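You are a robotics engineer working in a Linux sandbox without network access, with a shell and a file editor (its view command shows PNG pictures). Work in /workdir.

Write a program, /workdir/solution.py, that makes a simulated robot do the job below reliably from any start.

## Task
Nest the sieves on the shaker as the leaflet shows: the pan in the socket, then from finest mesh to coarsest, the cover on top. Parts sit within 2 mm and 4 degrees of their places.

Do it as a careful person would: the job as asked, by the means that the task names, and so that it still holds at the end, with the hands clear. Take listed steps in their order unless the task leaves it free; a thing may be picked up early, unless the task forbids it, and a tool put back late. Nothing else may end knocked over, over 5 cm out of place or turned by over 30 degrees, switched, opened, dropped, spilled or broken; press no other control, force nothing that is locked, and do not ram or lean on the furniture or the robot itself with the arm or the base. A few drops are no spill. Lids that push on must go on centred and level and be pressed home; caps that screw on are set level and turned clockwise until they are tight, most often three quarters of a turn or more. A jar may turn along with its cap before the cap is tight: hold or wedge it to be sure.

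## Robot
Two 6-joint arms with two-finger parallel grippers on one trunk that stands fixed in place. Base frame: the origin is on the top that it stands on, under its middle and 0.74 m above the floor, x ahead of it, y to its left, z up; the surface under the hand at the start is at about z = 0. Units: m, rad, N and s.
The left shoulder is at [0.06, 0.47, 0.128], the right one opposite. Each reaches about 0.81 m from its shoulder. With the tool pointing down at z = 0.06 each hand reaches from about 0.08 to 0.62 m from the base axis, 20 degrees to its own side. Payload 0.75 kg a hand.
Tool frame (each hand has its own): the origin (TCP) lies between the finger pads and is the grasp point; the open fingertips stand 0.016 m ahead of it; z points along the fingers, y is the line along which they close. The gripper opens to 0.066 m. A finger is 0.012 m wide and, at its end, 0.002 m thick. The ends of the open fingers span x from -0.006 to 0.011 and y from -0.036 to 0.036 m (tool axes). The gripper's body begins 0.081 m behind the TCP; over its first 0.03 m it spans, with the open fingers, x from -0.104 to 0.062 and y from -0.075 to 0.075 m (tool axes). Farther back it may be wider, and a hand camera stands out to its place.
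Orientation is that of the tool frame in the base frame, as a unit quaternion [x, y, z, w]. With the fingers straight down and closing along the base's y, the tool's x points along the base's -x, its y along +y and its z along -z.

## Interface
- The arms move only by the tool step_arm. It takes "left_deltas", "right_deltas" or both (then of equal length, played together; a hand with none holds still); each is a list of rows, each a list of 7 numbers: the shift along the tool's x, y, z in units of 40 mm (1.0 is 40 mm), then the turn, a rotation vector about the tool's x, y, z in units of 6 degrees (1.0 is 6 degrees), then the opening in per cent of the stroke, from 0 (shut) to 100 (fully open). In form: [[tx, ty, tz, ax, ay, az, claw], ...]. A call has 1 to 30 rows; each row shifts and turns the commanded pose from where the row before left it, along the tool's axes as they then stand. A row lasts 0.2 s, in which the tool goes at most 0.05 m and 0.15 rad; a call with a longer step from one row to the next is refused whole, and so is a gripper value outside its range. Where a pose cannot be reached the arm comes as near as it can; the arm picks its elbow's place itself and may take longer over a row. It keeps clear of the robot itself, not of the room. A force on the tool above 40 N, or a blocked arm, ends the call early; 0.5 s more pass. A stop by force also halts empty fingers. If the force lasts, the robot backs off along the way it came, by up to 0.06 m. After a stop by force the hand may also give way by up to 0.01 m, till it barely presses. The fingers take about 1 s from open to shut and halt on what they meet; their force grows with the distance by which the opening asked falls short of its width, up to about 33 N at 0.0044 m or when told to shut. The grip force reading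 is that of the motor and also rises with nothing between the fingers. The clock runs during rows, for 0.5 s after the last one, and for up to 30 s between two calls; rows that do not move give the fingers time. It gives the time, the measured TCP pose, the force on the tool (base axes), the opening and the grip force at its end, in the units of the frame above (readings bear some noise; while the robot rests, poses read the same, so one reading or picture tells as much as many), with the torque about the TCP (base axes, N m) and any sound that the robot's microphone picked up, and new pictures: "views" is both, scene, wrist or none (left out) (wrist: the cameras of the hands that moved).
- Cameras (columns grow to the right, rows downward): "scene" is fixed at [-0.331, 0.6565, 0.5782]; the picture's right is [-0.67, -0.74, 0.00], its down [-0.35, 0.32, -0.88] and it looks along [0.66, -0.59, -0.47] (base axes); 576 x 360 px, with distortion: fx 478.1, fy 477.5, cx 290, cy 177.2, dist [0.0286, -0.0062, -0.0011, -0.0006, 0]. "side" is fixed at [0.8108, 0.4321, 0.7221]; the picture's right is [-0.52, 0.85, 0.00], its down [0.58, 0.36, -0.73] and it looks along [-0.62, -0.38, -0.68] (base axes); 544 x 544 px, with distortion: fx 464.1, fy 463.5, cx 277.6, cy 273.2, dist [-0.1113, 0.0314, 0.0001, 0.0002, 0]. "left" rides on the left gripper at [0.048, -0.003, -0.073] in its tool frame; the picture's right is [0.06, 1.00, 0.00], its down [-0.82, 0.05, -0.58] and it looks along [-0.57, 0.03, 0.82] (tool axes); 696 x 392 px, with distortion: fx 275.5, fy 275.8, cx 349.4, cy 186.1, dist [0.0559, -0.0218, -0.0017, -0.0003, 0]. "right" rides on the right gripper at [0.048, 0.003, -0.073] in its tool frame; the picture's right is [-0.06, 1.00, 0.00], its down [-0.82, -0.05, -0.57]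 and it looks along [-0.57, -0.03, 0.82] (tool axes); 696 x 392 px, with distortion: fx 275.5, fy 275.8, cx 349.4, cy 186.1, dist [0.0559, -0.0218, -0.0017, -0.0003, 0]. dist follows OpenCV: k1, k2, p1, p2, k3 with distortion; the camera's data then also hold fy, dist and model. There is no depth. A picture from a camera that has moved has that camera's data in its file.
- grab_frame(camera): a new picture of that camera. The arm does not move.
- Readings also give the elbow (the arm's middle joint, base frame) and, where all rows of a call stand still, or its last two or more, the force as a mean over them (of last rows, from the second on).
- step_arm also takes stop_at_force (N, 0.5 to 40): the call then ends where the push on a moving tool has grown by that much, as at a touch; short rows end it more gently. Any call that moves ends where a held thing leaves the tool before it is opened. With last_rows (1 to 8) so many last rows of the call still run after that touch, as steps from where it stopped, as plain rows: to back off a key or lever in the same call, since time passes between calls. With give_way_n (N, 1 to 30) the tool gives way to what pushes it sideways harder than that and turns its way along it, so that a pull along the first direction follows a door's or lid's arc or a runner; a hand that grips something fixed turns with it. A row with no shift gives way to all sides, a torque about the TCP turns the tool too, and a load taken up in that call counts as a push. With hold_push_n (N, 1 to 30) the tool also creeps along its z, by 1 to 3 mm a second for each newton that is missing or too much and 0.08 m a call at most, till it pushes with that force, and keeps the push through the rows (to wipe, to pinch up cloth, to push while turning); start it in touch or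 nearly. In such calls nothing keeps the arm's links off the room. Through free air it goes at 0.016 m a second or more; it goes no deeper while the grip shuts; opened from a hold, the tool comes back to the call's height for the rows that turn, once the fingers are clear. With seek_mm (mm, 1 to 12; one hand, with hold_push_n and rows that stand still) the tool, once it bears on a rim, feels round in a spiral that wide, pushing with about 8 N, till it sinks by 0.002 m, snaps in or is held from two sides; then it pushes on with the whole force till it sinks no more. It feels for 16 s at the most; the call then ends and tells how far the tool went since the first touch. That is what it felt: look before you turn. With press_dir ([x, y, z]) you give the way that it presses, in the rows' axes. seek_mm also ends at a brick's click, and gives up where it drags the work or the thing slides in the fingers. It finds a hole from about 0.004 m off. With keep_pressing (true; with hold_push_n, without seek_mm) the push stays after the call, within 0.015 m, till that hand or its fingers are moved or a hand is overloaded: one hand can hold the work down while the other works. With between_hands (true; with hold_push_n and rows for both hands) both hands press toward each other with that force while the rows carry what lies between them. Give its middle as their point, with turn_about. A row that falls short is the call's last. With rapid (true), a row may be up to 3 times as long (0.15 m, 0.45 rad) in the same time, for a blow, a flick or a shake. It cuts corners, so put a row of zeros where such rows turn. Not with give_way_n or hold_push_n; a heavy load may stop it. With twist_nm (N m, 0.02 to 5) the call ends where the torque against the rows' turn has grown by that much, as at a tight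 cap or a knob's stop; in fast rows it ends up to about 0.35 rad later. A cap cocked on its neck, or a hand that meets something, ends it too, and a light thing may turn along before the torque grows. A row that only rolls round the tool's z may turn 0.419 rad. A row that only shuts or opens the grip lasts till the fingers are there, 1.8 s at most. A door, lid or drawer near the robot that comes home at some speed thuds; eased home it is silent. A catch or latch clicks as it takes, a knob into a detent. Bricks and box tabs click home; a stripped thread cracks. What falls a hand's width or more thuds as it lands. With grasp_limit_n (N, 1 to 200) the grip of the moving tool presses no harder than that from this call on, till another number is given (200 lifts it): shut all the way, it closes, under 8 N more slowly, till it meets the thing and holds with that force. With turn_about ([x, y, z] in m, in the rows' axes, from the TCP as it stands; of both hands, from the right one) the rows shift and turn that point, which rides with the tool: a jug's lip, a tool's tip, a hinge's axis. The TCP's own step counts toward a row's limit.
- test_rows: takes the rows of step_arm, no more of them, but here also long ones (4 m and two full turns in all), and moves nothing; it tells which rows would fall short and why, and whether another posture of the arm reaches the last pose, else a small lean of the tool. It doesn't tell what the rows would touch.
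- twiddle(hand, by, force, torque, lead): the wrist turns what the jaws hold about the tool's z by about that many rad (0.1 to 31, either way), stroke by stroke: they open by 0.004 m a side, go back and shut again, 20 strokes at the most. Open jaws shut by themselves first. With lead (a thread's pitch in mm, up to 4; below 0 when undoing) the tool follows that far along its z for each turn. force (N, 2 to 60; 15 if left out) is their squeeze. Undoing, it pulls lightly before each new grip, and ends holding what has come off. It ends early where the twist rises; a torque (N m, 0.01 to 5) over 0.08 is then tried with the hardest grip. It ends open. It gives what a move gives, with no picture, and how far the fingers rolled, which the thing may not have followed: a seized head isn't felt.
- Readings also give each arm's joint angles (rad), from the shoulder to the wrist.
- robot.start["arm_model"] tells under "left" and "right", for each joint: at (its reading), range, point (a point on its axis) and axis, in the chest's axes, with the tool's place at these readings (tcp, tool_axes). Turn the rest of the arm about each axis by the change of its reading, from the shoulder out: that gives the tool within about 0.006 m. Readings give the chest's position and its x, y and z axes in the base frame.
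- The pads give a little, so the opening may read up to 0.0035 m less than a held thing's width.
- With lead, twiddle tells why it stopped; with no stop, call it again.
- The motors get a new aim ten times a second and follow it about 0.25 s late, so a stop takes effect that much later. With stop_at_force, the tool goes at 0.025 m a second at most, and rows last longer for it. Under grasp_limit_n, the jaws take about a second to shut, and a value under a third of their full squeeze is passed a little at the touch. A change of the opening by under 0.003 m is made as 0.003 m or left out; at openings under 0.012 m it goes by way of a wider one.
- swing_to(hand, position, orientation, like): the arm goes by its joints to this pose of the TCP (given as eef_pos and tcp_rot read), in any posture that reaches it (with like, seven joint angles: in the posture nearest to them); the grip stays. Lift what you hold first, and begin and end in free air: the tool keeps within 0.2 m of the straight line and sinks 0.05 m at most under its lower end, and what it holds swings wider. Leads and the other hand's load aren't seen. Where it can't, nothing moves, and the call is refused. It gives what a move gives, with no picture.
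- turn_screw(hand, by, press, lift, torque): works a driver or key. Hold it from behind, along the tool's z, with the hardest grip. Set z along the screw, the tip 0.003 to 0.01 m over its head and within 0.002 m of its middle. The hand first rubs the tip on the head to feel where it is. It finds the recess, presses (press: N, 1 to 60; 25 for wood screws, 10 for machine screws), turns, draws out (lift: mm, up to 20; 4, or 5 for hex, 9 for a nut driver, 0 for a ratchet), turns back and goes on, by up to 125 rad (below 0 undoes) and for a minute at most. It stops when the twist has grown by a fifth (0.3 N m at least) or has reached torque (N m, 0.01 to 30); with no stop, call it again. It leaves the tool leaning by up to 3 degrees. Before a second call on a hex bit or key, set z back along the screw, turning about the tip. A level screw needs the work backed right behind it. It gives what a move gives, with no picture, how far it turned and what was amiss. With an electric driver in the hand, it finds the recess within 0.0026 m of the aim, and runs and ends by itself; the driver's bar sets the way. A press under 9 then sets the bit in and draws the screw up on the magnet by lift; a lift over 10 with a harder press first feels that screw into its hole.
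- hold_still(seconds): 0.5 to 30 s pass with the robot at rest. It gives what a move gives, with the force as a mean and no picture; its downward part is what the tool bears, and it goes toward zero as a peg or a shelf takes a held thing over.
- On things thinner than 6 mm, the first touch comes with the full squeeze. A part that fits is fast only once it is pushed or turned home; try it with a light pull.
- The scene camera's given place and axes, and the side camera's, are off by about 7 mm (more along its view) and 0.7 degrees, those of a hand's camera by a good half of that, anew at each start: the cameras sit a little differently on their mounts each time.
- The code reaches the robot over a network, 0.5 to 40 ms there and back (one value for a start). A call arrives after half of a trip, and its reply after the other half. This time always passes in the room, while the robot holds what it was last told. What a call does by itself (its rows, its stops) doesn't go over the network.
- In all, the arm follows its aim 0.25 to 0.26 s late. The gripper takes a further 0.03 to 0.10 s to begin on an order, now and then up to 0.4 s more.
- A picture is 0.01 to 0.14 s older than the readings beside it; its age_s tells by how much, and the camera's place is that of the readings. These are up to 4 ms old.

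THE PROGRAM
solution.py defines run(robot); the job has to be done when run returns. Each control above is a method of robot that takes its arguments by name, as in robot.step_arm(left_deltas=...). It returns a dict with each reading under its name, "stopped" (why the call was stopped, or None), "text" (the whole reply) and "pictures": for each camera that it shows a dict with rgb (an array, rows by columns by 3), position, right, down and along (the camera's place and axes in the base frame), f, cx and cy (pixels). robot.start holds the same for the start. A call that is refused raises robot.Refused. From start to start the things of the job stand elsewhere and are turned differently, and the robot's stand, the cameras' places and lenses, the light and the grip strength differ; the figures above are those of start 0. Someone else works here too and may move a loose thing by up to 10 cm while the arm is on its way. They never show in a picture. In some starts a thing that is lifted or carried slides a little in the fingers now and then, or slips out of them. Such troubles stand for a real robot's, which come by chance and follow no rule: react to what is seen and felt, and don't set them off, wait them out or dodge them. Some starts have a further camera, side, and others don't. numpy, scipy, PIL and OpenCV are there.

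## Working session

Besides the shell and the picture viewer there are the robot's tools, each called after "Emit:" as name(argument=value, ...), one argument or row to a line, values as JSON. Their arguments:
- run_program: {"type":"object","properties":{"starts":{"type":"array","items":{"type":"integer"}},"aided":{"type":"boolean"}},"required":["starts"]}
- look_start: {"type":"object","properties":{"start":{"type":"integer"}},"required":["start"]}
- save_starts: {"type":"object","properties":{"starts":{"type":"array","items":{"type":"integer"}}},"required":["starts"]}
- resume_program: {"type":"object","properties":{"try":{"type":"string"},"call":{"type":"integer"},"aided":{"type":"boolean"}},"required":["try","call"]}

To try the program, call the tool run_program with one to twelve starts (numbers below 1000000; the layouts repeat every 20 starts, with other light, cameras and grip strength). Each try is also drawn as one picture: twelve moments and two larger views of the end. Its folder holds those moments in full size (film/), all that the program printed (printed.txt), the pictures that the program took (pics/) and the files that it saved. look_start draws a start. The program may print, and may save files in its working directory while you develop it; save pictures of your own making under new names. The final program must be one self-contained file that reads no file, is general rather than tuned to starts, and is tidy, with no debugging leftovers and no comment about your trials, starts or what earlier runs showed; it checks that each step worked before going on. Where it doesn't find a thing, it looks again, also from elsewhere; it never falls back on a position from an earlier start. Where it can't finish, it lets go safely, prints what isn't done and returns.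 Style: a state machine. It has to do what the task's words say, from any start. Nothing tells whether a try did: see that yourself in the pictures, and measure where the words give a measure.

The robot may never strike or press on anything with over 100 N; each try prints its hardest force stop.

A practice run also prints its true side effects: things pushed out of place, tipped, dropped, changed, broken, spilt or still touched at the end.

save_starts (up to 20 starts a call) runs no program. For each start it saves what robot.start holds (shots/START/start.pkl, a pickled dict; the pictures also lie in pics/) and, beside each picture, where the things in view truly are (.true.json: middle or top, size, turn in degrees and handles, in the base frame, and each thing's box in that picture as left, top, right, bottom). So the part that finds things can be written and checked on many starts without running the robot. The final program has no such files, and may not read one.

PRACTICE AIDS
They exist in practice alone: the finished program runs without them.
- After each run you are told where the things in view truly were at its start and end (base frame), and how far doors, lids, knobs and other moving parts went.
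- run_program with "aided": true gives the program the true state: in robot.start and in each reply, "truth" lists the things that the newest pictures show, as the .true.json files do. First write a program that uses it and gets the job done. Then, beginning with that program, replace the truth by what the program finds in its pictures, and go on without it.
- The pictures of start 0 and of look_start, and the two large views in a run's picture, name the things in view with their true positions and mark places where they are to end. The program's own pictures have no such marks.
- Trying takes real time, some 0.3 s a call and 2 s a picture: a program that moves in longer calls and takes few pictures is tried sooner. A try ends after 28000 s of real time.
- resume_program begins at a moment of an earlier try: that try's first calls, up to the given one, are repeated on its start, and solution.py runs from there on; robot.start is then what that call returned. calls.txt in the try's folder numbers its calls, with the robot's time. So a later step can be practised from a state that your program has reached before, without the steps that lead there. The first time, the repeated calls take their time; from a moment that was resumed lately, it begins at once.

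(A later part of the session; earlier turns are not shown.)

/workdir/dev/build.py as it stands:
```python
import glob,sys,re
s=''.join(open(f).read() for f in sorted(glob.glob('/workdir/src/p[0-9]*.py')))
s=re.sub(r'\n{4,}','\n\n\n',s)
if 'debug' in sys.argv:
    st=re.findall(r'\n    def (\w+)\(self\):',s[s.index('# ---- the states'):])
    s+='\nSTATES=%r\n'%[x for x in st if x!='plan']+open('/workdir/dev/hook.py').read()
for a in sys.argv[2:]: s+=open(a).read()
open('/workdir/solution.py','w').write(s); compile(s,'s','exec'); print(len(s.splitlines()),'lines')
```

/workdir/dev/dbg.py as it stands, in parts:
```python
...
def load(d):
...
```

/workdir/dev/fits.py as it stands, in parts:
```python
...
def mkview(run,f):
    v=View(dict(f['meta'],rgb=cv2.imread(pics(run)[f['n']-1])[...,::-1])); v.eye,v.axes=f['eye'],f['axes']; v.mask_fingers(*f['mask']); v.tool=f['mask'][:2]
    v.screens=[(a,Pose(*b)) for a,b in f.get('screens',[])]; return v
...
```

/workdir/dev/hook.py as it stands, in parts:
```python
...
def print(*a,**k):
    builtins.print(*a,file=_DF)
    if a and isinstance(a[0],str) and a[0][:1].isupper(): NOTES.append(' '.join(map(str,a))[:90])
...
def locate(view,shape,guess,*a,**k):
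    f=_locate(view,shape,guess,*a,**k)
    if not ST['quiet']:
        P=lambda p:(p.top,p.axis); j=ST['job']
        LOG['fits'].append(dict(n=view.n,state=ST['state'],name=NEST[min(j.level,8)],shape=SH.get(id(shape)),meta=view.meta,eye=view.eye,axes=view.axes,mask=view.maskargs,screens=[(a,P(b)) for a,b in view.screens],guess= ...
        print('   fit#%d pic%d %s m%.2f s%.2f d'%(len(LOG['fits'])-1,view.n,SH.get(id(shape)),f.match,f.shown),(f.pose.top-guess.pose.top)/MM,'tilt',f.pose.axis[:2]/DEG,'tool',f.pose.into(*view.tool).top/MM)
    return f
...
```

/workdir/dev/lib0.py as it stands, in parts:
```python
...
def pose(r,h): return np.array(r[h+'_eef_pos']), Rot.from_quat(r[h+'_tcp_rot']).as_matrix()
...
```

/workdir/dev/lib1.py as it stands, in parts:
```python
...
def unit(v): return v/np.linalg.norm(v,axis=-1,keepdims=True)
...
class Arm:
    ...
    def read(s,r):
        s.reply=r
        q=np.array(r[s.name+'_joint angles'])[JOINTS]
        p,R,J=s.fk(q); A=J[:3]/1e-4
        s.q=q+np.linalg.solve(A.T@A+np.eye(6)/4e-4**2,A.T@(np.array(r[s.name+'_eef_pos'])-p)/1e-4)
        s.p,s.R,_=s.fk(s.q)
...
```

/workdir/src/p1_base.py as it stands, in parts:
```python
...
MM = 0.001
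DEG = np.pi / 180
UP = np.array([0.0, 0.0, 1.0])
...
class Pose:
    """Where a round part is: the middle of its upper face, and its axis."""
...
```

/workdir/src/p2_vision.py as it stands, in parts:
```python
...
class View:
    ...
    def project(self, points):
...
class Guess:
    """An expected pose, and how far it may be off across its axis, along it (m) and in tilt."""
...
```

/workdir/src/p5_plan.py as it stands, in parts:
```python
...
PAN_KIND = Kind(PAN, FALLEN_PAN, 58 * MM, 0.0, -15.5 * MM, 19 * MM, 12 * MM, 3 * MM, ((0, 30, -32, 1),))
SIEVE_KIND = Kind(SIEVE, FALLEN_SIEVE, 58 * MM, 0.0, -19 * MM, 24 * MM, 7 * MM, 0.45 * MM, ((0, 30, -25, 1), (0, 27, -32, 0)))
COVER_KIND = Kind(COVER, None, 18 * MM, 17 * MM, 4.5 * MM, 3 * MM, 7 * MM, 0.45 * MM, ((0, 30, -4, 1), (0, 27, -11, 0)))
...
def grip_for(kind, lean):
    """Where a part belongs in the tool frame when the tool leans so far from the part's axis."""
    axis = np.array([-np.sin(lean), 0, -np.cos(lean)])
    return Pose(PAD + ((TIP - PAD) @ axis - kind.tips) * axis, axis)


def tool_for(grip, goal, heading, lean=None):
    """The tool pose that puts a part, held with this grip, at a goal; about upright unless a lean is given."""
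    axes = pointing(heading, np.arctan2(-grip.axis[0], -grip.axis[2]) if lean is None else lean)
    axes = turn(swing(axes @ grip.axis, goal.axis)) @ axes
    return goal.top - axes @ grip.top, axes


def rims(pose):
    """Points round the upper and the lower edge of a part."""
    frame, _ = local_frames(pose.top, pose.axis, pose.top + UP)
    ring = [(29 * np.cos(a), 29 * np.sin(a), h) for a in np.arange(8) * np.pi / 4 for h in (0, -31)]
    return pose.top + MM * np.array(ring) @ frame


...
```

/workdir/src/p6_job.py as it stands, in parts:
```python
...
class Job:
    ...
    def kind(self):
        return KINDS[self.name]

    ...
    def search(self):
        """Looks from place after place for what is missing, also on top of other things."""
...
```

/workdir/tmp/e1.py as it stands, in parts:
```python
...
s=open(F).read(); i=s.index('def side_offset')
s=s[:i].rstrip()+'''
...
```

```bash
cd /workdir; cat > dev/alignstat.py <<'E'
import re,sys,glob,numpy as np
R=[]
for run in sorted(sum([glob.glob(a) for a in sys.argv[1:]],[])):
    try: t=open(run+'/debug.txt').read()
    except Exception: continue
    B=t.split('\n> '); lean=0
    for i,b in enumerate(B):
        m=re.search(r'lean (\d+)',b)
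        if m: lean=int(m.group(1))
        if b.startswith('align') and i+2<len(B) and B[i+1].startswith('lower'):
            f=re.findall(r'fit#(\d+) pic\d+ (\w+) m([\d.]+) s([\d.]+) d \[([^\]]*)\]',b)[-1]; d=np.array(f[4].split(),float)
            c=re.findall(r'fit#(\d+) pic\d+ (\w+) m([\d.]+)',B[i-1])[-1]
            R.append((run[5:],b.split()[1],b.split()[2],lean,float(f[2]),float(c[2]),np.hypot(*d[:2]).round(1),B[i+2].split()[0],f[0]))
for r in R:
    if r[4]<0.5 or r[7]!='release' or r[6]>1.6: print(*r)
for l in sorted({r[3] for r in R}):
    A=[r for r in R if r[3]==l]; print(l,len(A),'match',np.percentile([r[4] for r in A],[5,50]).round(2),'d',np.percentile([r[6] for r in A],[50,90]).round(1),'retry',sum(r[7]!='release' for r in A))
E
python3 dev/alignstat.py 'runs/017*' 'runs/018*' 'runs/020*' 'runs/024*'
```

```text
017_start13 yellow right 20 0.43 0.76 0.6 release 54
017_start14 pan right 25 0.38 0.52 0.7 release 8
017_start14 black right 25 0.48 0.75 0.4 release 71
017_start14 cover left 50 0.0 0.84 0.0 release 82
017_start20 green left 30 0.48 0.81 0.5 release 35
017_start20 yellow right 20 0.67 0.82 2.7 release 44
017_start25 red left 50 0.44 0.65 0.1 release 63
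017_start31 blue right 20 0.46 0.78 0.5 release 26
017_start31 black right 30 0.48 0.7 0.3 release 79
017_start37 green left 35 0.48 0.77 2.0 retry 35
017_start37 green left 35 0.39 0.78 0.8 release 40
017_start39 pan right 25 0.43 0.59 0.4 release 8
017_start39 blue right 25 0.0 0.78 0.0 release 26
017_start39 orange left 40 0.49 0.79 0.5 release 53
017_start39 red left 45 0.47 0.72 0.5 release 62
018_start46 purple left 20 0.79 0.64 2.0 release 17
018_start46 blue right 20 0.71 0.83 1.7 release 26
018_start46 yellow right 15 0.62 0.86 1.9 release 45
018_start46 red left 35 0.66 0.76 1.7 release 63
018_start46 black right 25 0.62 0.83 1.7 release 72
018_start48 pan right 20 0.65 0.65 0.2 retry 8
018_start48 pan right 20 0.66 0.65 0.6 retry 13
018_start50 blue right 25 0.47 0.82 0.6 release 26
020_start104 pan right 20 0.59 0.54 0.8 retry 8
024_start104 pan right 20 0.57 0.55 0.6 retry 8
024_start104 purple left 40 0.49 0.67 0.4 release 30
024_start104 red left 50 0.44 0.6 2.0 retry 87
024_start104 red left 50 0.4 0.63 1.8 retry 92
024_start104 red left 50 0.4 0.61 1.9 release 97
024_start65 purple left 40 0.49 0.79 0.7 release 17
024_start73 pan right 20 0.65 0.59 0.8 retry 15
024_start73 purple left 25 0.84 0.69 1.7 release 30
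15 9 match [0.59 0.62] d [0.7 1.4] retry 0
20 64 match [0.51 0.6 ] d [0.5 1.1] retry 5
25 70 match [0.47 0.62] d [0.5 1. ] retry 0
30 25 match [0.49 0.62] d [0.5 0.9] retry 0
35 26 match [0.49 0.59] d [0.6 1.2] retry 1
40 26 match [0.49 0.58] d [0.4 1. ] retry 0
45 26 match [0.5  0.63] d [0.5 1.2] retry 0
50 27 match [0.4  0.65] d [0.5 1.6] retry 2
```

```bash
cd /workdir; sed -n '/> align pan/,/> gauge pan/p' runs/024_start104/debug.txt | cut -c1-170 | head -90; grep -B8 -A6 '^> search' runs/024_start65/debug.txt runs/024_start104/debug.txt | cut -c1-200; python3 dev/build.py debug
```

```text
> align pan right try 2
     nudge [ 8.8 70.   0. ] [-0.3  0.3  8.3] got [10.1 68.7  0.3] lag [ 2. 13. -9. -2. -3. -3.] 
     nudge dq [0. 5. 5. 0. 0. 0.] got [ 0.5  0.2 -3.3] lag [ 2. 11. -5. -2. -0. -0.] 
     nudge dq [0. 0. 5. 0. 0. 0.] got [-0.   0.2 -0.2] lag [ 1. 11. -0. -2.  0. -1.] 
     nudge dq [0. 0. 5. 0. 0. 0.] got [-1.1  0.1 -1.2] lag [ 1. 11.  1. -2. -1. -1.] 
     nudge dq [  2.   4.  16.  -1. -23.   1.] got [-0.3  0.5 -4.5] lag [ 1. 12.  5. -1. -7. -1.] 
     nudge dq [  1.   4.  12.   0. -19.  -0.] got [ 1.  -0.1 -4.6] lag [  2.   8.  14.  -1. -17.  -1.] 
     nudge dq [ 1.  0.  8.  0. -8.  0.] got [-0.6  1.2 -3.2] lag [  1.   7.  11.  -2. -13.  -1.] 
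   fit#7 pic13 PAN m0.72 s0.78 d [-0.  -0.   0.1] tilt [0.5 0.5] tool [ 1.4 -0.6  2.3]
   fit#8 pic13 SOCKET m0.57 s0.39 d [ 0.5 -0.4 -0.1] tilt [ 0.  -0.1] tool [15.3 -1.8 40.6]
   truth pan ([349, -89, 110], 1) on ([350, -90, 42], 0)
> lower pan right try 2
     nudge dq [ -3.   2.   9.   1. -13.  -4.] got [-0.7  0.1 -4.2] lag [-1.  9.  5. -2. -7. -4.] err [-0.3  1.2 17.6]
     nudge dq [-3.  3.  4.  1. -9. -4.] got [ 0.7 -0.3 -1.1] lag [ -4.   9.   8.   0. -11.  -8.] err [ 0.5  0.9 16.5]
     nudge dq [-2.  0.  5.  1. -7. -3.] got [-0.5 -1.6 -3.6] lag [-2.  8.  1.  1. -1. -4.] err [ 0.  -0.7 12.9]
     nudge dq [  2.   3.   6.  -0. -11.   2.] got [ 0.1 -0.2 -1.6] lag [-2. 12.  1.  3. -2. -5.] err [ 0.1 -0.9 11.3]
     nudge dq [  2.   3.   6.   0. -10.   1.] got [ 0.6  0.1 -1.8] lag [-0. 11.  6.  3. -6. -4.] err [ 0.6 -0.8  9.5]
     nudge dq [  2.   2.   8.   0. -10.   1.] got [-0.3  0.1 -0.3] lag [  1.  15.   9.   2. -11.  -3.] err [ 0.4 -0.7  9.2]
     nudge dq [ 1.  3.  6.  0. -9.  1.] got [-0.6  0.2 -1.5] lag [  3.  19.   7.   1. -11.  -4.] err [-0.2 -0.5  7.6]
     nudge dq [ 1.  5.  3. -0. -8.  0.] got [-0.8 -0.1 -1.9] lag [  4.  25.   4.   1. -11.  -2.] err [-1.  -0.6  5.7]
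     nudge dq [ 1.  7.  0. -0. -6.  0.] got [-0.3  0.  -0.7] lag [  5.  31.   1.   0. -15.  -2.] err [-1.3 -0.5  5. ]
     nudge dq [ 1.  6.  0. -0. -8.  0.] got [-0.3  0.1 -0.6] lag [  5.  38.  -2.   2. -21.  -7.] err [-1.7 -0.4  4.5]
     nudge dq [ 1.  6.  0.  0. -9. -1.] got [ 0.2  0.2 -1.4] lag [  5.  40.  -2.   5. -27. -11.] err [-1.4 -0.2  3.1]
     nudge dq [ 0.  4.  0.  1. -8. -2.] got [ 0.3  0.1 -0.2] lag [  5.  43.  -2.   3. -34. -11.] err [-1.1 -0.1  2.9]
     nudge dq [ 0.  4.  0.  1. -7. -2.] got [ 3.3  0.3 -2.4] lag [  4.  39.  -3.   5. -21. -13.] err [2.2 0.2 0.5]
   fit#9 pic14 PAN m0.24 s0.77 d [-0.   0.7  1. ] tilt [-1.6 -3.4] tool [ 0.6 -0.2  1.5]
   fit#10 pic14 PAN m0.64 s0.82 d [-4.  -5.2  3.3] tilt [-5.9 -7.7] tool [ 6.3 -0.7 -3.2]
   truth pan ([349, -91, 92], 10) on ([350, -90, 42], 0)
   final err [-2.3 -3.   3.9]
> retry pan right try 2
     nudge [ 0.  0. 34.]  got [ 1.7  2.2 26.8] lag [ -2. -22.  -9.   6.  -3.  -7.] 
     nudge [0.  0.  7.2]  got [ 0.7 -0.1  6.8] lag [ -2. -24.  -8.   6.  -3.  -7.] 
> carry pan right try 3
     travel 2 to [ 395.  -142.8  135.8] short [-2.5 -0.   2.7]
   fit#11 pic15 PAN m0.71 s0.82 d [-0.  -0.1  0.1] tilt [-0.2 -0.7] tool [ 6.4 -0.7 -3.2]
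   fit#12 pic15 SOCKET m0.61 s0.56 d [ 0.2 -0.2 -0. ] tilt [ 0.3 -0.1] tool [10.9 66.8 55. ]
> align pan right try 3
     nudge [ 7.6 68.7  0. ] [-0.7  0.2  8.3] got [ 7.7 64.6 -1. ] lag [  4.  10. -10.  -3.   3.  -3.] 
     nudge [0.4 4.2 0. ] [ 0.3 -0.1  0.7] got [0.  4.9 0.5] lag [ 2.  9. -5. -0. -5. -6.] 
     nudge dq [0. 5. 5. 0. 0. 0.] got [ 0.9  0.1 -0.1] lag [ 1. 13. -1. -0.  0. -4.] 
     nudge dq [0. 5. 5. 0. 0. 0.] got [-0.8  0.9 -3.4] lag [-1. 13.  2. -0. -0. -6.] 
     nudge dq [ -3.   5.  14.   1. -20.  -3.] got [ 0.6  0.  -5.5] lag [-4. 10.  8. -0. -8. -8.] 
     nudge dq [ -3.   2.  14.   1. -18.  -3.] got [-0.1 -1.1 -4.8] lag [ -5.   9.  11.  -0. -11.  -7.] 
     nudge dq [-1.  0.  7.  0. -9. -0.] got [-0.1 -1.2 -2.2] lag [ -4.   8.  11.   2. -13.  -6.] 
     nudge dq [ 1.  0.  4.  0. -6.  2.] got [-0.2  0.1 -3.5] lag [-3.  7.  5.  1. -5. -3.] 
   fit#13 pic16 PAN m0.77 s0.86 d [-0.1 -0.2 -4.5] tilt [0.  0.4] tool [ 7.5 -0.7  1.1]
   fit#14 pic16 SOCKET m0.56 s0.33 d [ 0.2 -0.  -0.1] tilt [ 0.1 -0.1] tool [13.7 -0.4 33.9]
   truth pan ([350, -90, 89], 1) on ([350, -90, 42], 0)
> lower pan right try 3
     nudge dq [  0.   3.   6.   0. -10.   1.] got [ 0.4 -0.3 -0.4] lag [-3. 12.  6.  2. -5. -1.] err [ 0.2 -0.5 13.9]
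     nudge dq [  1.   2.   7.   0. -10.   2.] got [ 0.   0.  -0.1] lag [ -2.  15.  11.   4. -12.   0.] err [ 0.3 -0.5 13.8]
     nudge dq [ 1.  2.  7.  1. -9.  2.] got [-0.1  0.1 -0.1] lag [ -1.  22.  10.   4. -10.  -1.] err [ 0.2 -0.4 13.6]
   fit#15 pic17 PAN m0.19 s0.84 d [-1.3 -0.6 -0.3] tilt [-2.1 -1.1] tool [ 8.7 -0.   1.2]
   fit#16 pic17 PAN m0.62 s0.92 d [  0.1   0.  -14.2] tilt [ 0.3 -0.2] tool [10.3 -0.7 15. ]
   fit#17 pic17 PAN m0.62 s0.92 d [ 0.  -0.  -6.2] tilt [ 0.2 -0.2] tool [10.3 -0.7 15. ]
   fit#18 pic17 PAN m0.62 s0.93 d [-0.  -0.   1.7] tilt [ 0.2 -0.3] tool [10.3 -0.7 15.1]
   fit#19 pic17 PAN m0.62 s0.92 d [ -1.   -1.3 -15.8] tilt [ 0.3 -0.2] tool [10.3 -0.7 15. ]
   fit#20 pic17 PAN m0.32 s0.86 d [-0.3 -0.2 -3.6] tilt [-13.1 -11.7] tool [ 9.9 -0.5  6.3]
   fit#21 pic17 PAN m0.26 s0.71 d [-1.3  2.9  1. ] tilt [35.3 23.3] tool [ 1.6  2.1 -1.3]
   fit#22 pic17 PAN m0.32 s0.86 d [-0.6 -0.9  1.3] tilt [ -6.2 -20.6] tool [10.3 -0.8  3.6]
   truth pan ([350, -90, 88], 0) on ([350, -90, 42], 0)
   final err [ 0.7  0.1 -0.6]
> release pan right try 3
     nudge [ 0.   0.  29.5]  got [-2.4 -0.  17. ] lag [ -2. -26.  -8.   3.   3.  -4.] 
     nudge [ 0.   0.  12.5]  got [ 0.2 -0.2 13.1] lag [ -2. -25.  -8.   3.   2.  -4.] 
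     nudge [-4.2  0.1 29.6]  got [-3.5 -0.2 30.8] lag [ -2. -23.  -7.   2.  -2.  -4.] 
   fit#23 pic18 PAN m0.70 s0.96 d [ 0.8  0.8 -0.9] tilt [ 0.1 -0.4] tool [13.6  0.  69.8]
   truth pan ([350, -90, 88], 0) on ([350, -90, 42], 0)
> gauge pan right try 3
runs/024_start65/debug.txt-     travel 1 to [ 200.1 -280.1  270. ] short [ 3.7  2.7 -4. ]
runs/024_start65/debug.txt-     travel 1 to [ 320.1 -280.1  270. ] short [-3.8 -1.6  1.9]
runs/024_start65/debug.txt-     travel 1 to [ 250.  -380.1  250. ] short [ 1.7 -0.1 -0.8]
runs/024_start65/debug.txt-   scan pic 1 {'orange': 0.85, 'red': 0.8, 'green': 0.86, 'purple': 0.82, 'cover': 0.91} False
runs/024_start65/debug.txt-   scan pic 2 {'orange': 0.88, 'green': 0.89, 'red': 0.87, 'purple': 0.82, 'cover': 0.92} False
runs/024_start65/debug.txt-   scan pic 3 {'yellow': 0.8, 'blue': 0.69, 'pan': 0.84} False
runs/024_start65/debug.txt-   scan pic 4 {'yellow': 0.85, 'blue': 0.75, 'pan': 0.83, 'black': 0.71} False
runs/024_start65/debug.txt-> view_socket pan right try 0
runs/024_start65/debug.txt:> search pan right try 0
runs/024_start65/debug.txt-     travel 1 to [ 250.  -380.1  250. ] short [ 2.  -0.5 -1. ]
runs/024_start65/debug.txt-     travel 1 to [275.4  52.9 237.2] short [0.2 4.  3.7]
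runs/024_start65/debug.txt-   scan pic 5 {'purple': 0.88} True
runs/024_start65/debug.txt-> view_socket pan left try 1
runs/024_start65/debug.txt-     travel 1 to [338.4 -48.  161.5] short [-2.2  1.9  7.6]
runs/024_start65/debug.txt-   fit#0 pic6 SOCKET m0.78 s0.98 d [0.  0.2 0.3] tilt [ 0.3 -0. ] tool [-11.8  -1.2  93. ]
--
runs/024_start104/debug.txt-     travel 1 to [ 200.1 -280.1  270. ] short [ 2.1  1.6 -2.1]
runs/024_start104/debug.txt-     travel 1 to [ 320.1 -280.1  270. ] short [-1.8 -0.7  1.2]
runs/024_start104/debug.txt-     travel 1 to [ 250. -380.  250.] short [ 1.3  0.1 -0.6]
runs/024_start104/debug.txt-   scan pic 1 {'orange': 0.74, 'red': 0.74, 'green': 0.69, 'purple': 0.77, 'cover': 0.86} False
runs/024_start104/debug.txt-   scan pic 2 {'red': 0.85, 'green': 0.74, 'purple': 0.79, 'orange': 0.7, 'cover': 0.85} False
runs/024_start104/debug.txt-   scan pic 3 {'black': 0.67, 'yellow': 0.78, 'blue': 0.73, 'pan': 0.81} False
runs/024_start104/debug.txt-   scan pic 4 {'blue': 0.77, 'yellow': 0.77, 'pan': 0.8, 'black': 0.66} False
runs/024_start104/debug.txt-> view_socket pan right try 0
runs/024_start104/debug.txt:> search pan right try 0
runs/024_start104/debug.txt-     travel 1 to [ 250. -380.  250.] short [ 0.4 -1.4 -2.2]
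runs/024_start104/debug.txt-     travel 1 to [275.3  52.6 237. ] short [-0.   1.9  4.7]
runs/024_start104/debug.txt-   scan pic 5 {'orange': 0.7, 'cover': 0.88} True
runs/024_start104/debug.txt-> view_socket pan left try 1
runs/024_start104/debug.txt-     travel 1 to [325.2 -59.9 155.5] short [1.5 3.9 2.1]
runs/024_start104/debug.txt-   fit#0 pic6 SOCKET m0.58 s1.00 d [-0.4  1.7  2.7] tilt [0.2 0.1] tool [-13.9  -4.9  84.9]
1694 lines
```

Emit:
run_program(
  starts=[104,64],
  aided=true,
)

```text
start 104: the program ran to its end; ended at 860 s after 745 calls; force stops 0; side effects: none; picture: runs/025_start104/film.png
truly, at the start (base frame, m): sieve shaker middle [0.35, -0.09, 0.042], turned -90.0 degrees; receiver pan middle [0.258, -0.37, 0.026], turned -30.0 degrees; purple test sieve middle [0.436, 0.2, 0.022], turned 16.0 degrees; blue test sieve middle [0.389, -0.321, 0.026], turned -110.0 degrees; green test sieve middle [0.265, 0.27, 0.026], turned -43.0 degrees; yellow test sieve middle [0.26, -0.237, 0.022], turned 170.0 degrees; orange test sieve middle [0.398, 0.094, 0.026], turned 123.0 degrees; red test sieve middle [0.284, 0.174, 0.026], turned 101.0 degrees; black test sieve middle [0.344, -0.405, 0.026], turned 152.0 degrees; sieve cover middle [0.287, 0.072, 0.024], turned -90.0 degrees; wide sieve board middle [0.33, 0.16, 0.005], turned -90.0 degrees; short sieve board middle [0.334, -0.339, 0.005], turned -100.0 degrees; sieve nest leaflet middle [0.602, 0.188, 0.133], turned -90.0 degrees
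truly, at the end (base frame, m): sieve shaker middle [0.35, -0.09, 0.042], turned -90.0 degrees; receiver pan middle [0.35, -0.09, 0.088], turned -23.0 degrees; purple test sieve middle [0.349, -0.091, 0.112], turned -21.0 degrees; blue test sieve middle [0.35, -0.091, 0.136], turned -81.0 degrees; green test sieve middle [0.351, -0.09, 0.16], turned -26.0 degrees; yellow test sieve middle [0.351, -0.09, 0.184], turned 145.0 degrees; orange test sieve middle [0.351, -0.089, 0.208], turned 150.0 degrees; red test sieve middle [0.351, -0.09, 0.232], turned 89.0 degrees; black test sieve middle [0.351, -0.091, 0.256], turned 173.0 degrees; sieve cover middle [0.351, -0.091, 0.278], turned -62.0 degrees; short sieve board middle [0.334, -0.339, 0.005], turned -100.0 degrees; wide sieve board middle [0.33, 0.16, 0.005], turned -90.0 degrees; sieve nest leaflet middle [0.602, 0.188, 0.133], turned -90.0 degrees
END level 9 pics 126 cpu 104 {'search': 2, 'set_down': 1, 'inspect': 1, 'retry': 1, 'shift': 1, 'recover': 1, 'lost': 1, 'withdraw': 1} ['A move ended early: stopped in row 8 (right hand): the held thing left the tool; the comma', 'The black part has left the fingers.'] gauges [1.0, 1.3, 0.9, 0.8, 1.3, 4.3, 1.8, 1.2, 1.3, 1.0]

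start 64: the program ran to its end; ended at 660 s after 546 calls; force stops 0; side effects: none; picture: runs/025_start64/film.png
truly, at the start (base frame, m): sieve shaker middle [0.35, -0.09, 0.042], turned -90.0 degrees; receiver pan middle [0.258, -0.37, 0.026], turned -30.0 degrees; purple test sieve middle [0.436, 0.2, 0.022], turned 16.0 degrees; blue test sieve middle [0.389, -0.321, 0.026], turned -110.0 degrees; green test sieve middle [0.265, 0.27, 0.026], turned -43.0 degrees; yellow test sieve middle [0.26, -0.237, 0.022], turned 170.0 degrees; orange test sieve middle [0.398, 0.094, 0.026], turned 123.0 degrees; red test sieve middle [0.284, 0.174, 0.026], turned 101.0 degrees; black test sieve middle [0.344, -0.405, 0.026], turned 152.0 degrees; sieve cover middle [0.287, 0.072, 0.024], turned -90.0 degrees; wide sieve board middle [0.33, 0.16, 0.005], turned -90.0 degrees; short sieve board middle [0.334, -0.339, 0.005], turned -100.0 degrees; sieve nest leaflet middle [0.602, 0.188, 0.133], turned -90.0 degrees
truly, at the end (base frame, m): sieve shaker middle [0.35, -0.09, 0.042], turned -90.0 degrees; receiver pan middle [0.35, -0.091, 0.088], turned -19.0 degrees; purple test sieve middle [0.35, -0.091, 0.112], turned -22.0 degrees; blue test sieve middle [0.35, -0.09, 0.136], turned -83.0 degrees; green test sieve middle [0.351, -0.09, 0.16], turned -32.0 degrees; yellow test sieve middle [0.35, -0.09, 0.184], turned 141.0 degrees; orange test sieve middle [0.351, -0.09, 0.208], turned 137.0 degrees; red test sieve middle [0.35, -0.091, 0.232], turned 121.0 degrees; black test sieve middle [0.351, -0.09, 0.256], turned 172.0 degrees; sieve cover middle [0.351, -0.09, 0.278], turned -62.0 degrees; short sieve board middle [0.334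, -0.339, 0.005], turned -100.0 degrees; wide sieve board middle [0.33, 0.16, 0.005], turned -90.0 degrees; sieve nest leaflet middle [0.602, 0.188, 0.133], turned -90.0 degrees
END level 9 pics 98 cpu 83 {'search': 1, 'retry': 1} [] gauges [0.6, 0.8, 0.6, 0.6, 0.6, 0.5, 0.7, 0.9]
```

```bash
cd /workdir; python3 dev/alignstat.py 'runs/025*'; grep -v nudge runs/025_start104/debug.txt | sed -n '/> lift red/,/> gauge red/p' | grep -v travel | cut -c1-170 | head -50;  grep -v nudge runs/025_start104/debug.txt | grep -B22 -A6 '^> set_down' | cut -c1-170; grep -B34 '^> retry' runs/025_start64/debug.txt | cut -c1-170;  grep -B24 '^> retry' runs/024_start73/debug.txt | cut -c1-170
```

```text
025_start104 red left 50 0.39 0.63 1.9 retry 70
025_start104 red left 50 0.37 0.65 1.8 release 75
025_start64 pan right 20 0.59 0.67 0.4 retry 8
20 5 match [0.57 0.59] d [0.4 0.6] retry 1
25 5 match [0.55 0.58] d [0.5 0.7] retry 0
40 2 match [0.5  0.51] d [0.4 0.4] retry 0
45 2 match [0.55 0.56] d [0.4 0.4] retry 0
50 7 match [0.38 0.55] d [0.4 1.8] retry 1
> lift red left try 1
   fit#66 pic75 SIEVE m0.68 s0.73 d [-0.1  1.1  0.4] tilt [ 1.5 -0.8] tool [-3.1  0.5  0. ]
> carry red left try 1
   fit#67 pic76 SIEVE m0.68 s0.73 d [ 0.  -0.1 -0.1] tilt [ 0.1 -0.2] tool [-3.2  0.4  0.2]
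   fit#68 pic76 SIEVE m0.63 s0.56 d [ 0.6 -3.  -2.1] tilt [-0.6  0.2] tool [ 31.5 -70.6  47.8]
> align red left try 1
   fit#69 pic77 SIEVE m0.72 s0.73 d [-0.   0.2  0.1] tilt [-0.4  0.8] tool [-3.1  0.5  0. ]
   fit#70 pic77 SIEVE m0.39 s0.53 d [1.6 1.1 0.3] tilt [-0.1  0.1] tool [28.6  2.6 24.8]
   truth red ([351, -96, 245], 1) on ([350, -91, 208], 0)
> lower red left try 1
   fit#71 pic78 SIEVE m0.76 s0.73 d [-0.   0.1  0. ] tilt [-1.   1.6] tool [-3.1  0.5 -0. ]
   truth red ([351, -94, 238], 2) on ([350, -91, 207], 0)
   final err [-0.4  0.9  8.6]
> retry red left try 1
> carry red left try 2
   fit#72 pic79 SIEVE m0.67 s0.72 d [-0.  -0.1 -0.1] tilt [ 0.2 -0.5] tool [-3.   0.4  0. ]
   fit#73 pic79 SIEVE m0.65 s0.49 d [-0.3  0.3  0.2] tilt [-0.4  0.1] tool [ 35.2 -67.6  43.1]
> align red left try 2
   fit#74 pic80 SIEVE m0.73 s0.72 d [-0.  0. -0.] tilt [-0.1  0.1] tool [-3.   0.4  0. ]
   fit#75 pic80 SIEVE m0.37 s0.49 d [1.3 1.2 0. ] tilt [-0.1  0. ] tool [26.9  0.9 25.1]
   truth red ([352, -94, 244], 0) on ([350, -91, 208], 0)
> lower red left try 2
   fit#76 pic81 SIEVE m0.72 s0.72 d [0.  0.4 0.2] tilt [0.3 0.2] tool [-2.9  0.6 -0.4]
   truth red ([351, -94, 231], 0) on ([351, -94, 207], 0)
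   final err [-0.5  0.2  2.4]
> release red left try 2
   fit#77 pic82 SIEVE m0.72 s0.88 d [-0.   0.1  2.3] tilt [0.1 0.3] tool [20.   1.2 40.8]
   truth red ([351, -94, 232], 0) on ([351, -93, 208], 0)
> gauge red left try 2
> lift red right try 4
   fit#87 pic96 SIEVE m0.78 s0.77 d [ 0.9 -0.3 -0.3] tilt [-0.4 -1.3] tool [ 0.2 -0.8  0. ]
> carry red right try 4
   fit#88 pic97 SIEVE m0.76 s0.77 d [-0.1 -0.1 -0.2] tilt [1.2 0.7] tool [ 0.3 -0.8  0.2]
   fit#89 pic97 SIEVE m0.72 s0.89 d [-0.2  4.8  2.4] tilt [ 0.1 -0.2] tool [13.7 72.4 48.7]
> align red right try 4
   fit#90 pic98 SIEVE m0.77 s0.77 d [-0. -0.  0.] tilt [-0.4 -0.4] tool [ 0.3 -0.7  0.1]
   fit#91 pic98 SIEVE m0.56 s0.43 d [0.4 0.4 0. ] tilt [ 0. -0.] tool [18.  -0.9 36.3]
   truth red ([351, -89, 248], 1) on ([351, -89, 208], 0)
> lower red right try 4
   fit#92 pic99 SIEVE m0.78 s0.77 d [-0. -0. -0.] tilt [-0.3 -0.4] tool [ 0.4 -0.7  0.1]
   truth red ([351, -90, 232], 0) on ([351, -89, 208], 0)
   final err [ 0.4 -0.5  0.4]
> release red right try 4
   fit#93 pic100 SIEVE m0.78 s0.93 d [ 0.6  0.  -0.3] tilt [ 0.  -0.1] tool [15.6 -1.  55.1]
   truth red ([351, -90, 232], 0) on ([351, -89, 208], 0)
> gauge red right try 4
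   fit#38 pic43 SIEVE m0.72 s0.76 d [ 0.9 -1.4  0.3] tilt [0.  0.4] tool [27.7  0.7 51.6]
   truth green ([350, -91, 160], 0) on ([350, -91, 136], 0)
> gauge green left try 1
     travel 1 to [253.8  -1.5 232.2] short [  3.7  -3.3 -12.2]
   side pic44 left [-0.8 -0.7 -0.4]
     travel 1 to [250. 380. 250.] short [ 4.6 -1.6 -1.7]
     travel 1 to [ 253.9 -185.3  232.2] short [-2.2 -2.3  6.1]
   side pic45 right [ 0.3 -0.4 -0.7]
   gauge green (-0.8,-0.3) (-0.2,-0.7) (0.2,-0.7) true [ 0. -1.]
> accept green right try 1
> choose yellow right try 0
     travel 1 to [ 254.8 -240.5  151. ] short [-1.  -1.   3.7]
   scan pic 46 {'yellow': 0.77} True
   grasp cost 0.2 lean 25 swerve 30 offsets [ 0.7  0.4 -0.3 -2.5  1.8 -0.8]
> reach yellow right try 1
     travel 1 to [ 241.4 -238.    85.1] short [0.5 0.5 0.1]
   fit#39 pic47 SIEVE m0.76 s0.95 d [0.7 0.  0.4] tilt [-11.1  11.7] tool [11.7 -0.7 49.5]
   fit#40 pic48 SIEVE m0.78 s0.95 d [ 0.3 -0.2 -0.1] tilt [-11.   11.6] tool [11.7 -0.3 22.8]
> grip yellow right try 1
   opening 0.057
> lift yellow right try 1
   fit#41 pic49 SIEVE m0.77 s0.86 d [ 3.4 -1.7 -8.5] tilt [-7.8  7.4] tool [ 2.4 -1.   8.6]
> set_down yellow right try 1
     travel 1 to [ 250.5 -236.7   88.9] short [-1.3 -2.6  1.8]
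   fit#42 pic50 SIEVE m0.76 s1.00 d [-0.9  0.9 -0. ] tilt [-10.8  11.5] tool [ 5.5 11.8 68. ]
> inspect yellow right try 1
     travel 1 to [ 338.6 -110.8  282.9] short [-2.  -1.   4.2]
   fit#43 pic51 SIEVE m0.34 s1.00 d [-6.4 -2.9 -5.2] tilt [1.9 1.6] tool [-5.7  6.3 96. ]
   fit#44 pic51 SIEVE m0.42 s1.00 d [ -7.5  -3.7 -10.7] tilt [13.5  5.4] tool [-4.4  6.7 95.3]
> carry pan right try 2
     travel 1 to [ 393.5 -146.8  140.5] short [-0.9 -1.2  2.7]
   fit#5 pic12 PAN m0.74 s0.80 d [ 0.   0.  -0.1] tilt [-0.  -0.6] tool [ 2.1 -0.5  1.6]
   fit#6 pic12 SOCKET m0.67 s0.51 d [-0.9 -0.3 -0.1] tilt [-0.1  0.3] tool [17.2 69.2 58. ]
> align pan right try 2
     nudge [ 5.9 70.5  0. ] [-0.6 -0.   8.8] got [ 6.2 66.3  0.4] lag [ 8.  8. -2. -3. -6.  5.] 
     nudge [0.4 4.2 0. ] [0.5 0.  0. ] got [2.  3.9 0.5] lag [ 9.  4.  5. -2. -7.  6.] 
     nudge dq [0. 5. 5. 0. 0. 0.] got [-0.6  1.9 -1.8] lag [ 4. 10.  3.  0. -1.  1.] 
     nudge dq [0. 5. 0. 0. 0. 0.] got [-0.4 -0.2 -1.2] lag [ 5. 13.  2. -3. -2.  4.] 
     nudge dq [0. 5. 0. 0. 0. 0.] got [-0.9  0.1 -5.4] lag [ 3.  8.  1. -0. -5.  3.] 
     nudge dq [ -3.   6.  13.   2. -22.  -4.] got [ 1.8  0.1 -3.3] lag [ 0.  9.  8. -1. -9.  3.] 
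     nudge dq [ -3.   0.  14.   1. -15.  -3.] got [-1.1 -0.3 -3.9] lag [ -2.   8.   9.  -1. -11.   2.] 
     nudge dq [-3.  1.  5.  1. -8. -2.] got [-0.3 -0.3 -3.1] lag [-5.  8.  5.  1. -6. -1.] 
   fit#7 pic13 PAN m0.78 s0.80 d [-0. -0.  0.] tilt [0.3 0.3] tool [ 2.1 -0.5  1.6]
   fit#8 pic13 SOCKET m0.59 s0.30 d [0.3 0.2 0.1] tilt [0.  0.1] tool [15.5 -1.7 38.7]
   truth pan ([349, -89, 108], 0) on ([350, -90, 42], 0)
> lower pan right try 2
     nudge dq [ -2.   3.   7.   1. -11.  -2.] got [ 0.3 -2.2 -1.6] lag [-4. 10.  5.  4. -5. -7.] err [ 0.4 -1.1 18.9]
     nudge dq [  2.   2.   7.  -0. -10.   1.] got [-0.3 -0.  -3. ] lag [-1. 10.  5.  3. -5. -4.] err [ 0.1 -1.2 15.9]
     nudge dq [ 2.  1.  2. -0. -4.  2.] got [ 0.1  0.1 -0.7] lag [ 0. 10.  7.  3. -7. -2.] err [ 0.2 -1.1 15.2]
     nudge dq [ 2.  1.  3. -0. -4.  2.] got [-0.3  0.1 -1.9] lag [ 2. 10.  4.  3. -5.  0.] err [-0.2 -0.9 13.3]
     nudge dq [ 2.  4.  5. -0. -9.  1.] got [ 0.9  1.  -3. ] lag [ 1.  8.  7.  3. -6. -0.] err [ 0.7  0.  10.3]
     nudge dq [ -0.   1.   9.   1. -10.  -1.] got [-1.3  0.2 -2.2] lag [  1.  10.   8.   2. -11.   3.] err [-0.6  0.2  8.1]
     nudge dq [-1.  5.  4.  1. -9. -1.] got [-0.3  0.1 -1. ] lag [  0.  15.   8.   2. -17.   5.] err [-0.9  0.4  7.1]
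     nudge dq [-1.  6.  2.  1. -9. -1.] got [-0.1  0.  -1.1] lag [ -1.  20.   8.   2. -22.   6.] err [-1.1  0.4  6. ]
     nudge dq [-1.  6.  2.  1. -8. -1.] got [ 1.1 -0.5 -2.1] lag [  1.  25.   1.  -4. -10.   9.] err [ 0.1 -0.1  3.9]
     nudge dq [ 1.  3.  2. -1. -3.  1.] got [-0.1  0.1 -0.1] lag [  1.  28.   2.  -5. -12.   8.] err [0.  0.  3.9]
     nudge dq [ 0.  3.  1. -1. -3.  0.] got [ 0.4 -0.  -0.3] lag [  1.  29.   4.  -6. -15.   9.] err [ 0.4 -0.   3.6]
     nudge dq [ 0.  1.  3. -1. -3.  0.] got [-0.   0.  -0.1] lag [  1.  31.   7.  -7. -17.  10.] err [ 0.4 -0.   3.5]
     nudge dq [ 0.  1.  2. -1. -2.  0.] got [ 0.3  0.1 -0.2] lag [  0.  33.   7.  -5. -14.   8.] err [0.8 0.1 3.3]
   fit#9 pic14 PAN m0.37 s0.79 d [ 0.4 -0.7  1.2] tilt [-2.2 -3.4] tool [ 2.  -1.2  0.3]
   fit#10 pic14 PAN m0.68 s0.83 d [-3.1 -4.4  1.4] tilt [-5.9 -7.8] tool [ 6.7 -0.7 -1.7]
   truth pan ([349, -91, 92], 10) on ([350, -90, 42], 0)
   final err [-2.5 -3.5  4.4]
> retry pan right try 2
     nudge dq [  1.   4.   7.   0. -14.  -1.] got [-0.5  0.3 -4.3] lag [ 3. 17. -3.  6.  0. -1.] 
     nudge dq [ 0.  3.  0.  1. -6. -1.] got [ 0.1 -0.2 -0.9] lag [ 4. 19. -3.  5. -5.  0.] 
     nudge dq [ 0.  3.  0.  1. -5. -0.] got [ 1.4  0.7 -3.7] lag [ 3. 13. -2.  5. -4.  1.] 
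   fit#14 pic12 PAN m0.78 s0.76 d [-0. -0.  0.] tilt [0.2 0.7] tool [ 0.9 -0.3  3. ]
   fit#15 pic12 SOCKET m0.65 s0.45 d [-0.5  0.6  0.1] tilt [ 0. -0.] tool [13.3  0.2 38.4]
   truth pan ([279, -44, 106], 1) on ([279, -44, 42], 0)
> lower pan right try 1
     nudge dq [  1.   2.   7.   0. -12.   1.] got [ 1.7  0.8 -0.7] lag [ 4. 13.  5.  2. -7.  1.] err [ 1.8  0.4 17.8]
     nudge dq [-1.  0.  7.  0. -4. -1.] got [-1.  -0.2 -2.6] lag [ 4. 12.  5.  3. -5. -0.] err [ 0.8  0.2 15.2]
     nudge dq [-0.  0.  4.  0. -4. -1.] got [ 0.4 -0.  -0.5] lag [ 4. 11.  7.  2. -4. -0.] err [ 1.2  0.2 14.7]
     nudge dq [ -0.   0.  11.   0. -11.  -1.] got [-1.1  0.1 -3.1] lag [ 4. 11.  8.  0. -7.  0.] err [ 0.1  0.3 11.6]
     nudge dq [ -1.   3.   7.  -0. -11.  -1.] got [ 0.2  0.  -1.5] lag [ 2. 13. 10.  3. -9. -3.] err [ 0.3  0.3 10.1]
     nudge dq [ -1.   3.   7.   0. -10.  -1.] got [-0.1 -0.  -0.1] lag [  3.  16.  15.   1. -17.  -1.] err [ 0.2  0.3 10. ]
     nudge dq [ -0.   3.   6.  -0. -10.  -1.] got [-0.1 -0.  -0.8] lag [  1.  21.  15.   5. -17.  -5.] err [0.1 0.2 9.2]
     nudge dq [-1.  4.  5.  1. -8. -1.] got [-1.1 -0.2 -1.7] lag [  1.  26.  11.   6. -19.  -6.] err [-1.  -0.   7.5]
     nudge dq [-0.  7.  0.  1. -7. -1.] got [ 0.1 -0.2 -0.7] lag [  1.  32.  11.   6. -23.  -6.] err [-0.9 -0.2  6.8]
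     nudge dq [ 0.  7.  1.  0. -7. -0.] got [-0.3 -0.1 -1.3] lag [  2.  40.   5.   5. -22.  -4.] err [-1.2 -0.3  5.5]
     nudge dq [ 1.  6.  0.  0. -7.  0.] got [ 0.7  0.  -3.2] lag [  3.  39.   5.   6. -25.  -5.] err [-0.6 -0.3  2.3]
     nudge dq [ 0.  3.  0.  0. -4.  0.] got [ 0.1 -0.  -0.1] lag [  4.  43.   3.   5. -24.  -3.] err [-0.4 -0.3  2.2]
     nudge dq [ 1.  3.  0. -0. -3.  0.] got [ 1.1  0.1 -1.2] lag [  5.  43.   3.   4. -21.  -2.] err [ 0.7 -0.2  1. ]
   fit#16 pic13 PAN m0.39 s0.77 d [-0.5 -0.   3. ] tilt [-2.8 -5.1] tool [0.1 0.1 0.1]
   fit#17 pic13 PAN m0.74 s0.81 d [-2.3 -5.3  3.5] tilt [ -3.8 -10.5] tool [ 5.2 -0.7 -2.3]
   truth pan ([278, -46, 93], 11) on ([279, -44, 42], 0)
   final err [-1.8 -4.9  4.7]
> retry pan right try 1
```

```bash
cd /workdir; python3 dev/fits.py 2 700 runs/025_start104 68 70; cp tmp/a.png tmp/b.png;  python3 dev/fits.py 2 0 runs/025_start104 68 70
```

```text
(no output)
```

View /workdir/tmp/b.png

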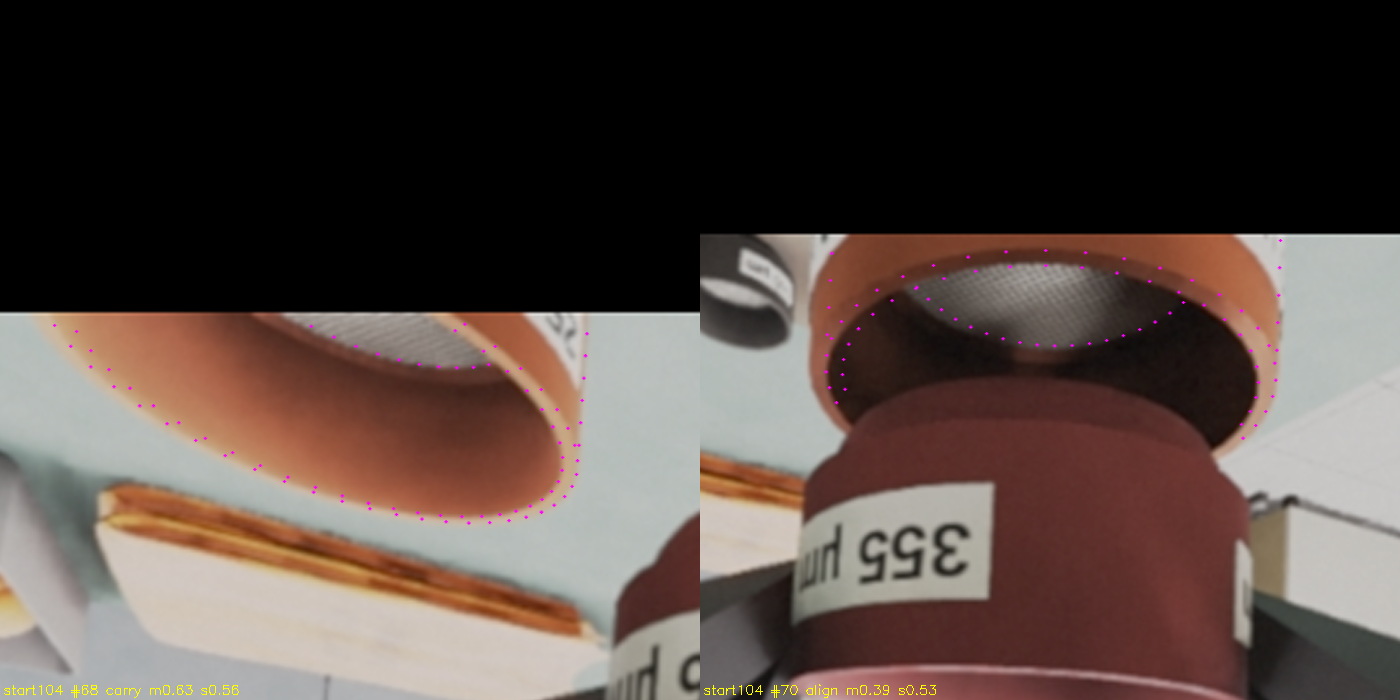

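```bash
cd /workdir; cat > tmp/t.py <<'E'
__name__='x'
exec(open('/workdir/dev/fits.py').read())
run='runs/025_start104'; L=pickle.load(open(run+'/log.pkl','rb')); f=L['fits'][68]; v=mkview(run,f)
o,a=v.tool; m0,m1=a.T@(v.eye-o),v.axes@a
for kind in(SIEVE_KIND,COVER_KIND,PAN_KIND):
  for lean in (20,25,30,35,40,45,50):
    out=[]
    for back in (16,26,36,46,56):
        o,a=tool_for(grip_for(kind,lean*DEG),Pose(np.array([-back*MM,0.068,kind.rise+kind.dip+0.024]),UP),7*DEG)
        v.eye,v.axes=o+a@m0,m1@a.T; P=v.project(rims(Pose(np.zeros(3),UP))[::2]); out.append((int(P[:,1].min()),int(P[:,0].min()),int(np.arcsin(unit(v.eye)[2])/DEG)))
    print(lean,out)
for run in('runs/025_start104','runs/025_start64'):
  L=pickle.load(open(run+'/log.pkl','rb'))
  for i,f in enumerate(L['fits']):
    if f['state']=='align' and f['guess'][2]<0.5*MM:
        v=mkview(run,f); P=Pose(*f['guess'][0]); g=locate(v,globals()[f['shape']],Guess(P,2.5*MM,2*MM,0.3*DEG))
        print(run[-3:],i,f['name'],'%.2f %.2f'%(f['match'],g.match),(f['fit'][0]-P.top)/MM,(g.pose.top-P.top)/MM)
E
python3 tmp/t.py
```

```text
20 [(8, 120, 46), (35, 132, 44), (59, 143, 42), (80, 152, 40), (98, 160, 38)]
25 [(-2, 112, 43), (26, 126, 41), (50, 138, 39), (70, 148, 37), (88, 157, 36)]
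30 [(-12, 103, 41), (16, 119, 38), (40, 132, 36), (61, 144, 35), (79, 154, 33)]
35 [(-21, 93, 37), (7, 111, 35), (31, 126, 34), (52, 139, 32), (69, 150, 30)]
40 [(-30, 81, 34), (-1, 102, 32), (22, 119, 31), (43, 133, 29), (60, 146, 28)]
45 [(-38, 69, 31), (-9, 92, 29), (14, 111, 28), (34, 127, 26), (50, 140, 25)]
50 [(-45, 56, 28), (-16, 81, 26), (6, 102, 25), (25, 119, 23), (41, 134, 22)]
20 [(5, 123, 47), (32, 135, 45), (56, 145, 43), (76, 154, 41), (94, 162, 39)]
25 [(-5, 115, 44), (22, 128, 42), (46, 140, 40), (67, 150, 38), (85, 159, 36)]
30 [(-16, 106, 41), (12, 121, 39), (36, 134, 37), (57, 146, 35), (75, 156, 34)]
35 [(-27, 95, 38), (2, 113, 36), (26, 128, 34), (47, 140, 33), (65, 151, 31)]
40 [(-37, 84, 35), (-7, 103, 33), (17, 120, 31), (37, 134, 30), (55, 147, 28)]
45 [(-46, 71, 32), (-16, 93, 30), (8, 112, 28), (28, 128, 27), (45, 141, 25)]
50 [(-53, 57, 29), (-24, 82, 27), (0, 103, 25), (19, 120, 24), (35, 135, 23)]
20 [(3, 125, 47), (31, 136, 45), (55, 146, 43), (75, 155, 41), (93, 162, 39)]
25 [(-7, 116, 44), (20, 129, 42), (44, 141, 40), (65, 151, 38), (83, 160, 36)]
30 [(-18, 107, 42), (10, 122, 39), (34, 135, 37), (55, 146, 36), (73, 156, 34)]
35 [(-29, 96, 39), (0, 113, 36), (24, 128, 35), (45, 141, 33), (63, 152, 31)]
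40 [(-39, 84, 35), (-9, 104, 33), (15, 121, 32), (35, 135, 30), (53, 147, 29)]
45 [(-49, 72, 32), (-18, 94, 30), (5, 112, 29), (26, 128, 27), (43, 141, 26)]
50 [(-57, 58, 29), (-27, 82, 27), (-3, 103, 26), (16, 120, 24), (33, 135, 23)]
104 8 pan 0.59 0.60 [ 0.45 -0.53 -0.09] [ 0.49 -0.5  -0.29]
104 17 purple 0.50 0.50 [-0.13  0.36  0.01] [-0.14  0.38  0.03]
104 27 blue 0.65 0.67 [ 0.55 -0.16 -0.05] [ 0.61 -0.11 -0.33]
104 36 green 0.57 0.57 [-0.17  0.24  0.1 ] [-0.23  0.33  0.22]
104 52 yellow 0.58 0.58 [ 0.33 -0.12 -0.07] [ 0.42 -0.05 -0.39]
104 61 orange 0.55 0.55 [0.25 0.45 0.03] [0.23 0.48 0.06]
104 70 red 0.39 0.58 [1.57 1.09 0.32] [-0.84  3.39  2.6 ]
104 75 red 0.37 0.56 [1.26 1.2  0.04] [-0.74  3.12  1.97]
104 91 red 0.56 0.56 [0.36 0.42 0.01] [0.37 0.43 0.02]
104 102 black 0.67 0.68 [ 0.61  0.36 -0.06] [ 0.67  0.42 -0.28]
104 111 cover 0.66 0.68 [0.62 0.41 0.27] [0.49 0.62 0.49]
t64 8 pan 0.59 0.60 [0.26 0.15 0.06] [0.25 0.14 0.14]
t64 14 pan 0.56 0.56 [ 0.14  0.26 -0.03] [ 0.15  0.26 -0.1 ]
t64 23 purple 0.52 0.55 [-0.17 -0.28  0.18] [-0.27 -0.06  0.59]
t64 32 blue 0.62 0.62 [ 0.36 -0.18  0.01] [ 0.34 -0.19  0.08]
t64 41 green 0.55 0.58 [-0.13  0.39  0.28] [-0.3   0.66  0.63]
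t64 50 yellow 0.55 0.54 [ 0.17 -0.07  0.03] [ 0.11 -0.13  0.23]
t64 59 orange 0.57 0.57 [0.08 0.18 0.24] [-0.02  0.38  0.44]
t64 68 red 0.52 0.51 [-0.3   0.32  0.13] [-0.36  0.45  0.24]
t64 77 black 0.62 0.62 [-0.13  0.46 -0.01] [-0.11  0.48 -0.07]
t64 86 cover 0.65 0.68 [0.25 0.09 0.41] [0.06 0.43 0.74]
```

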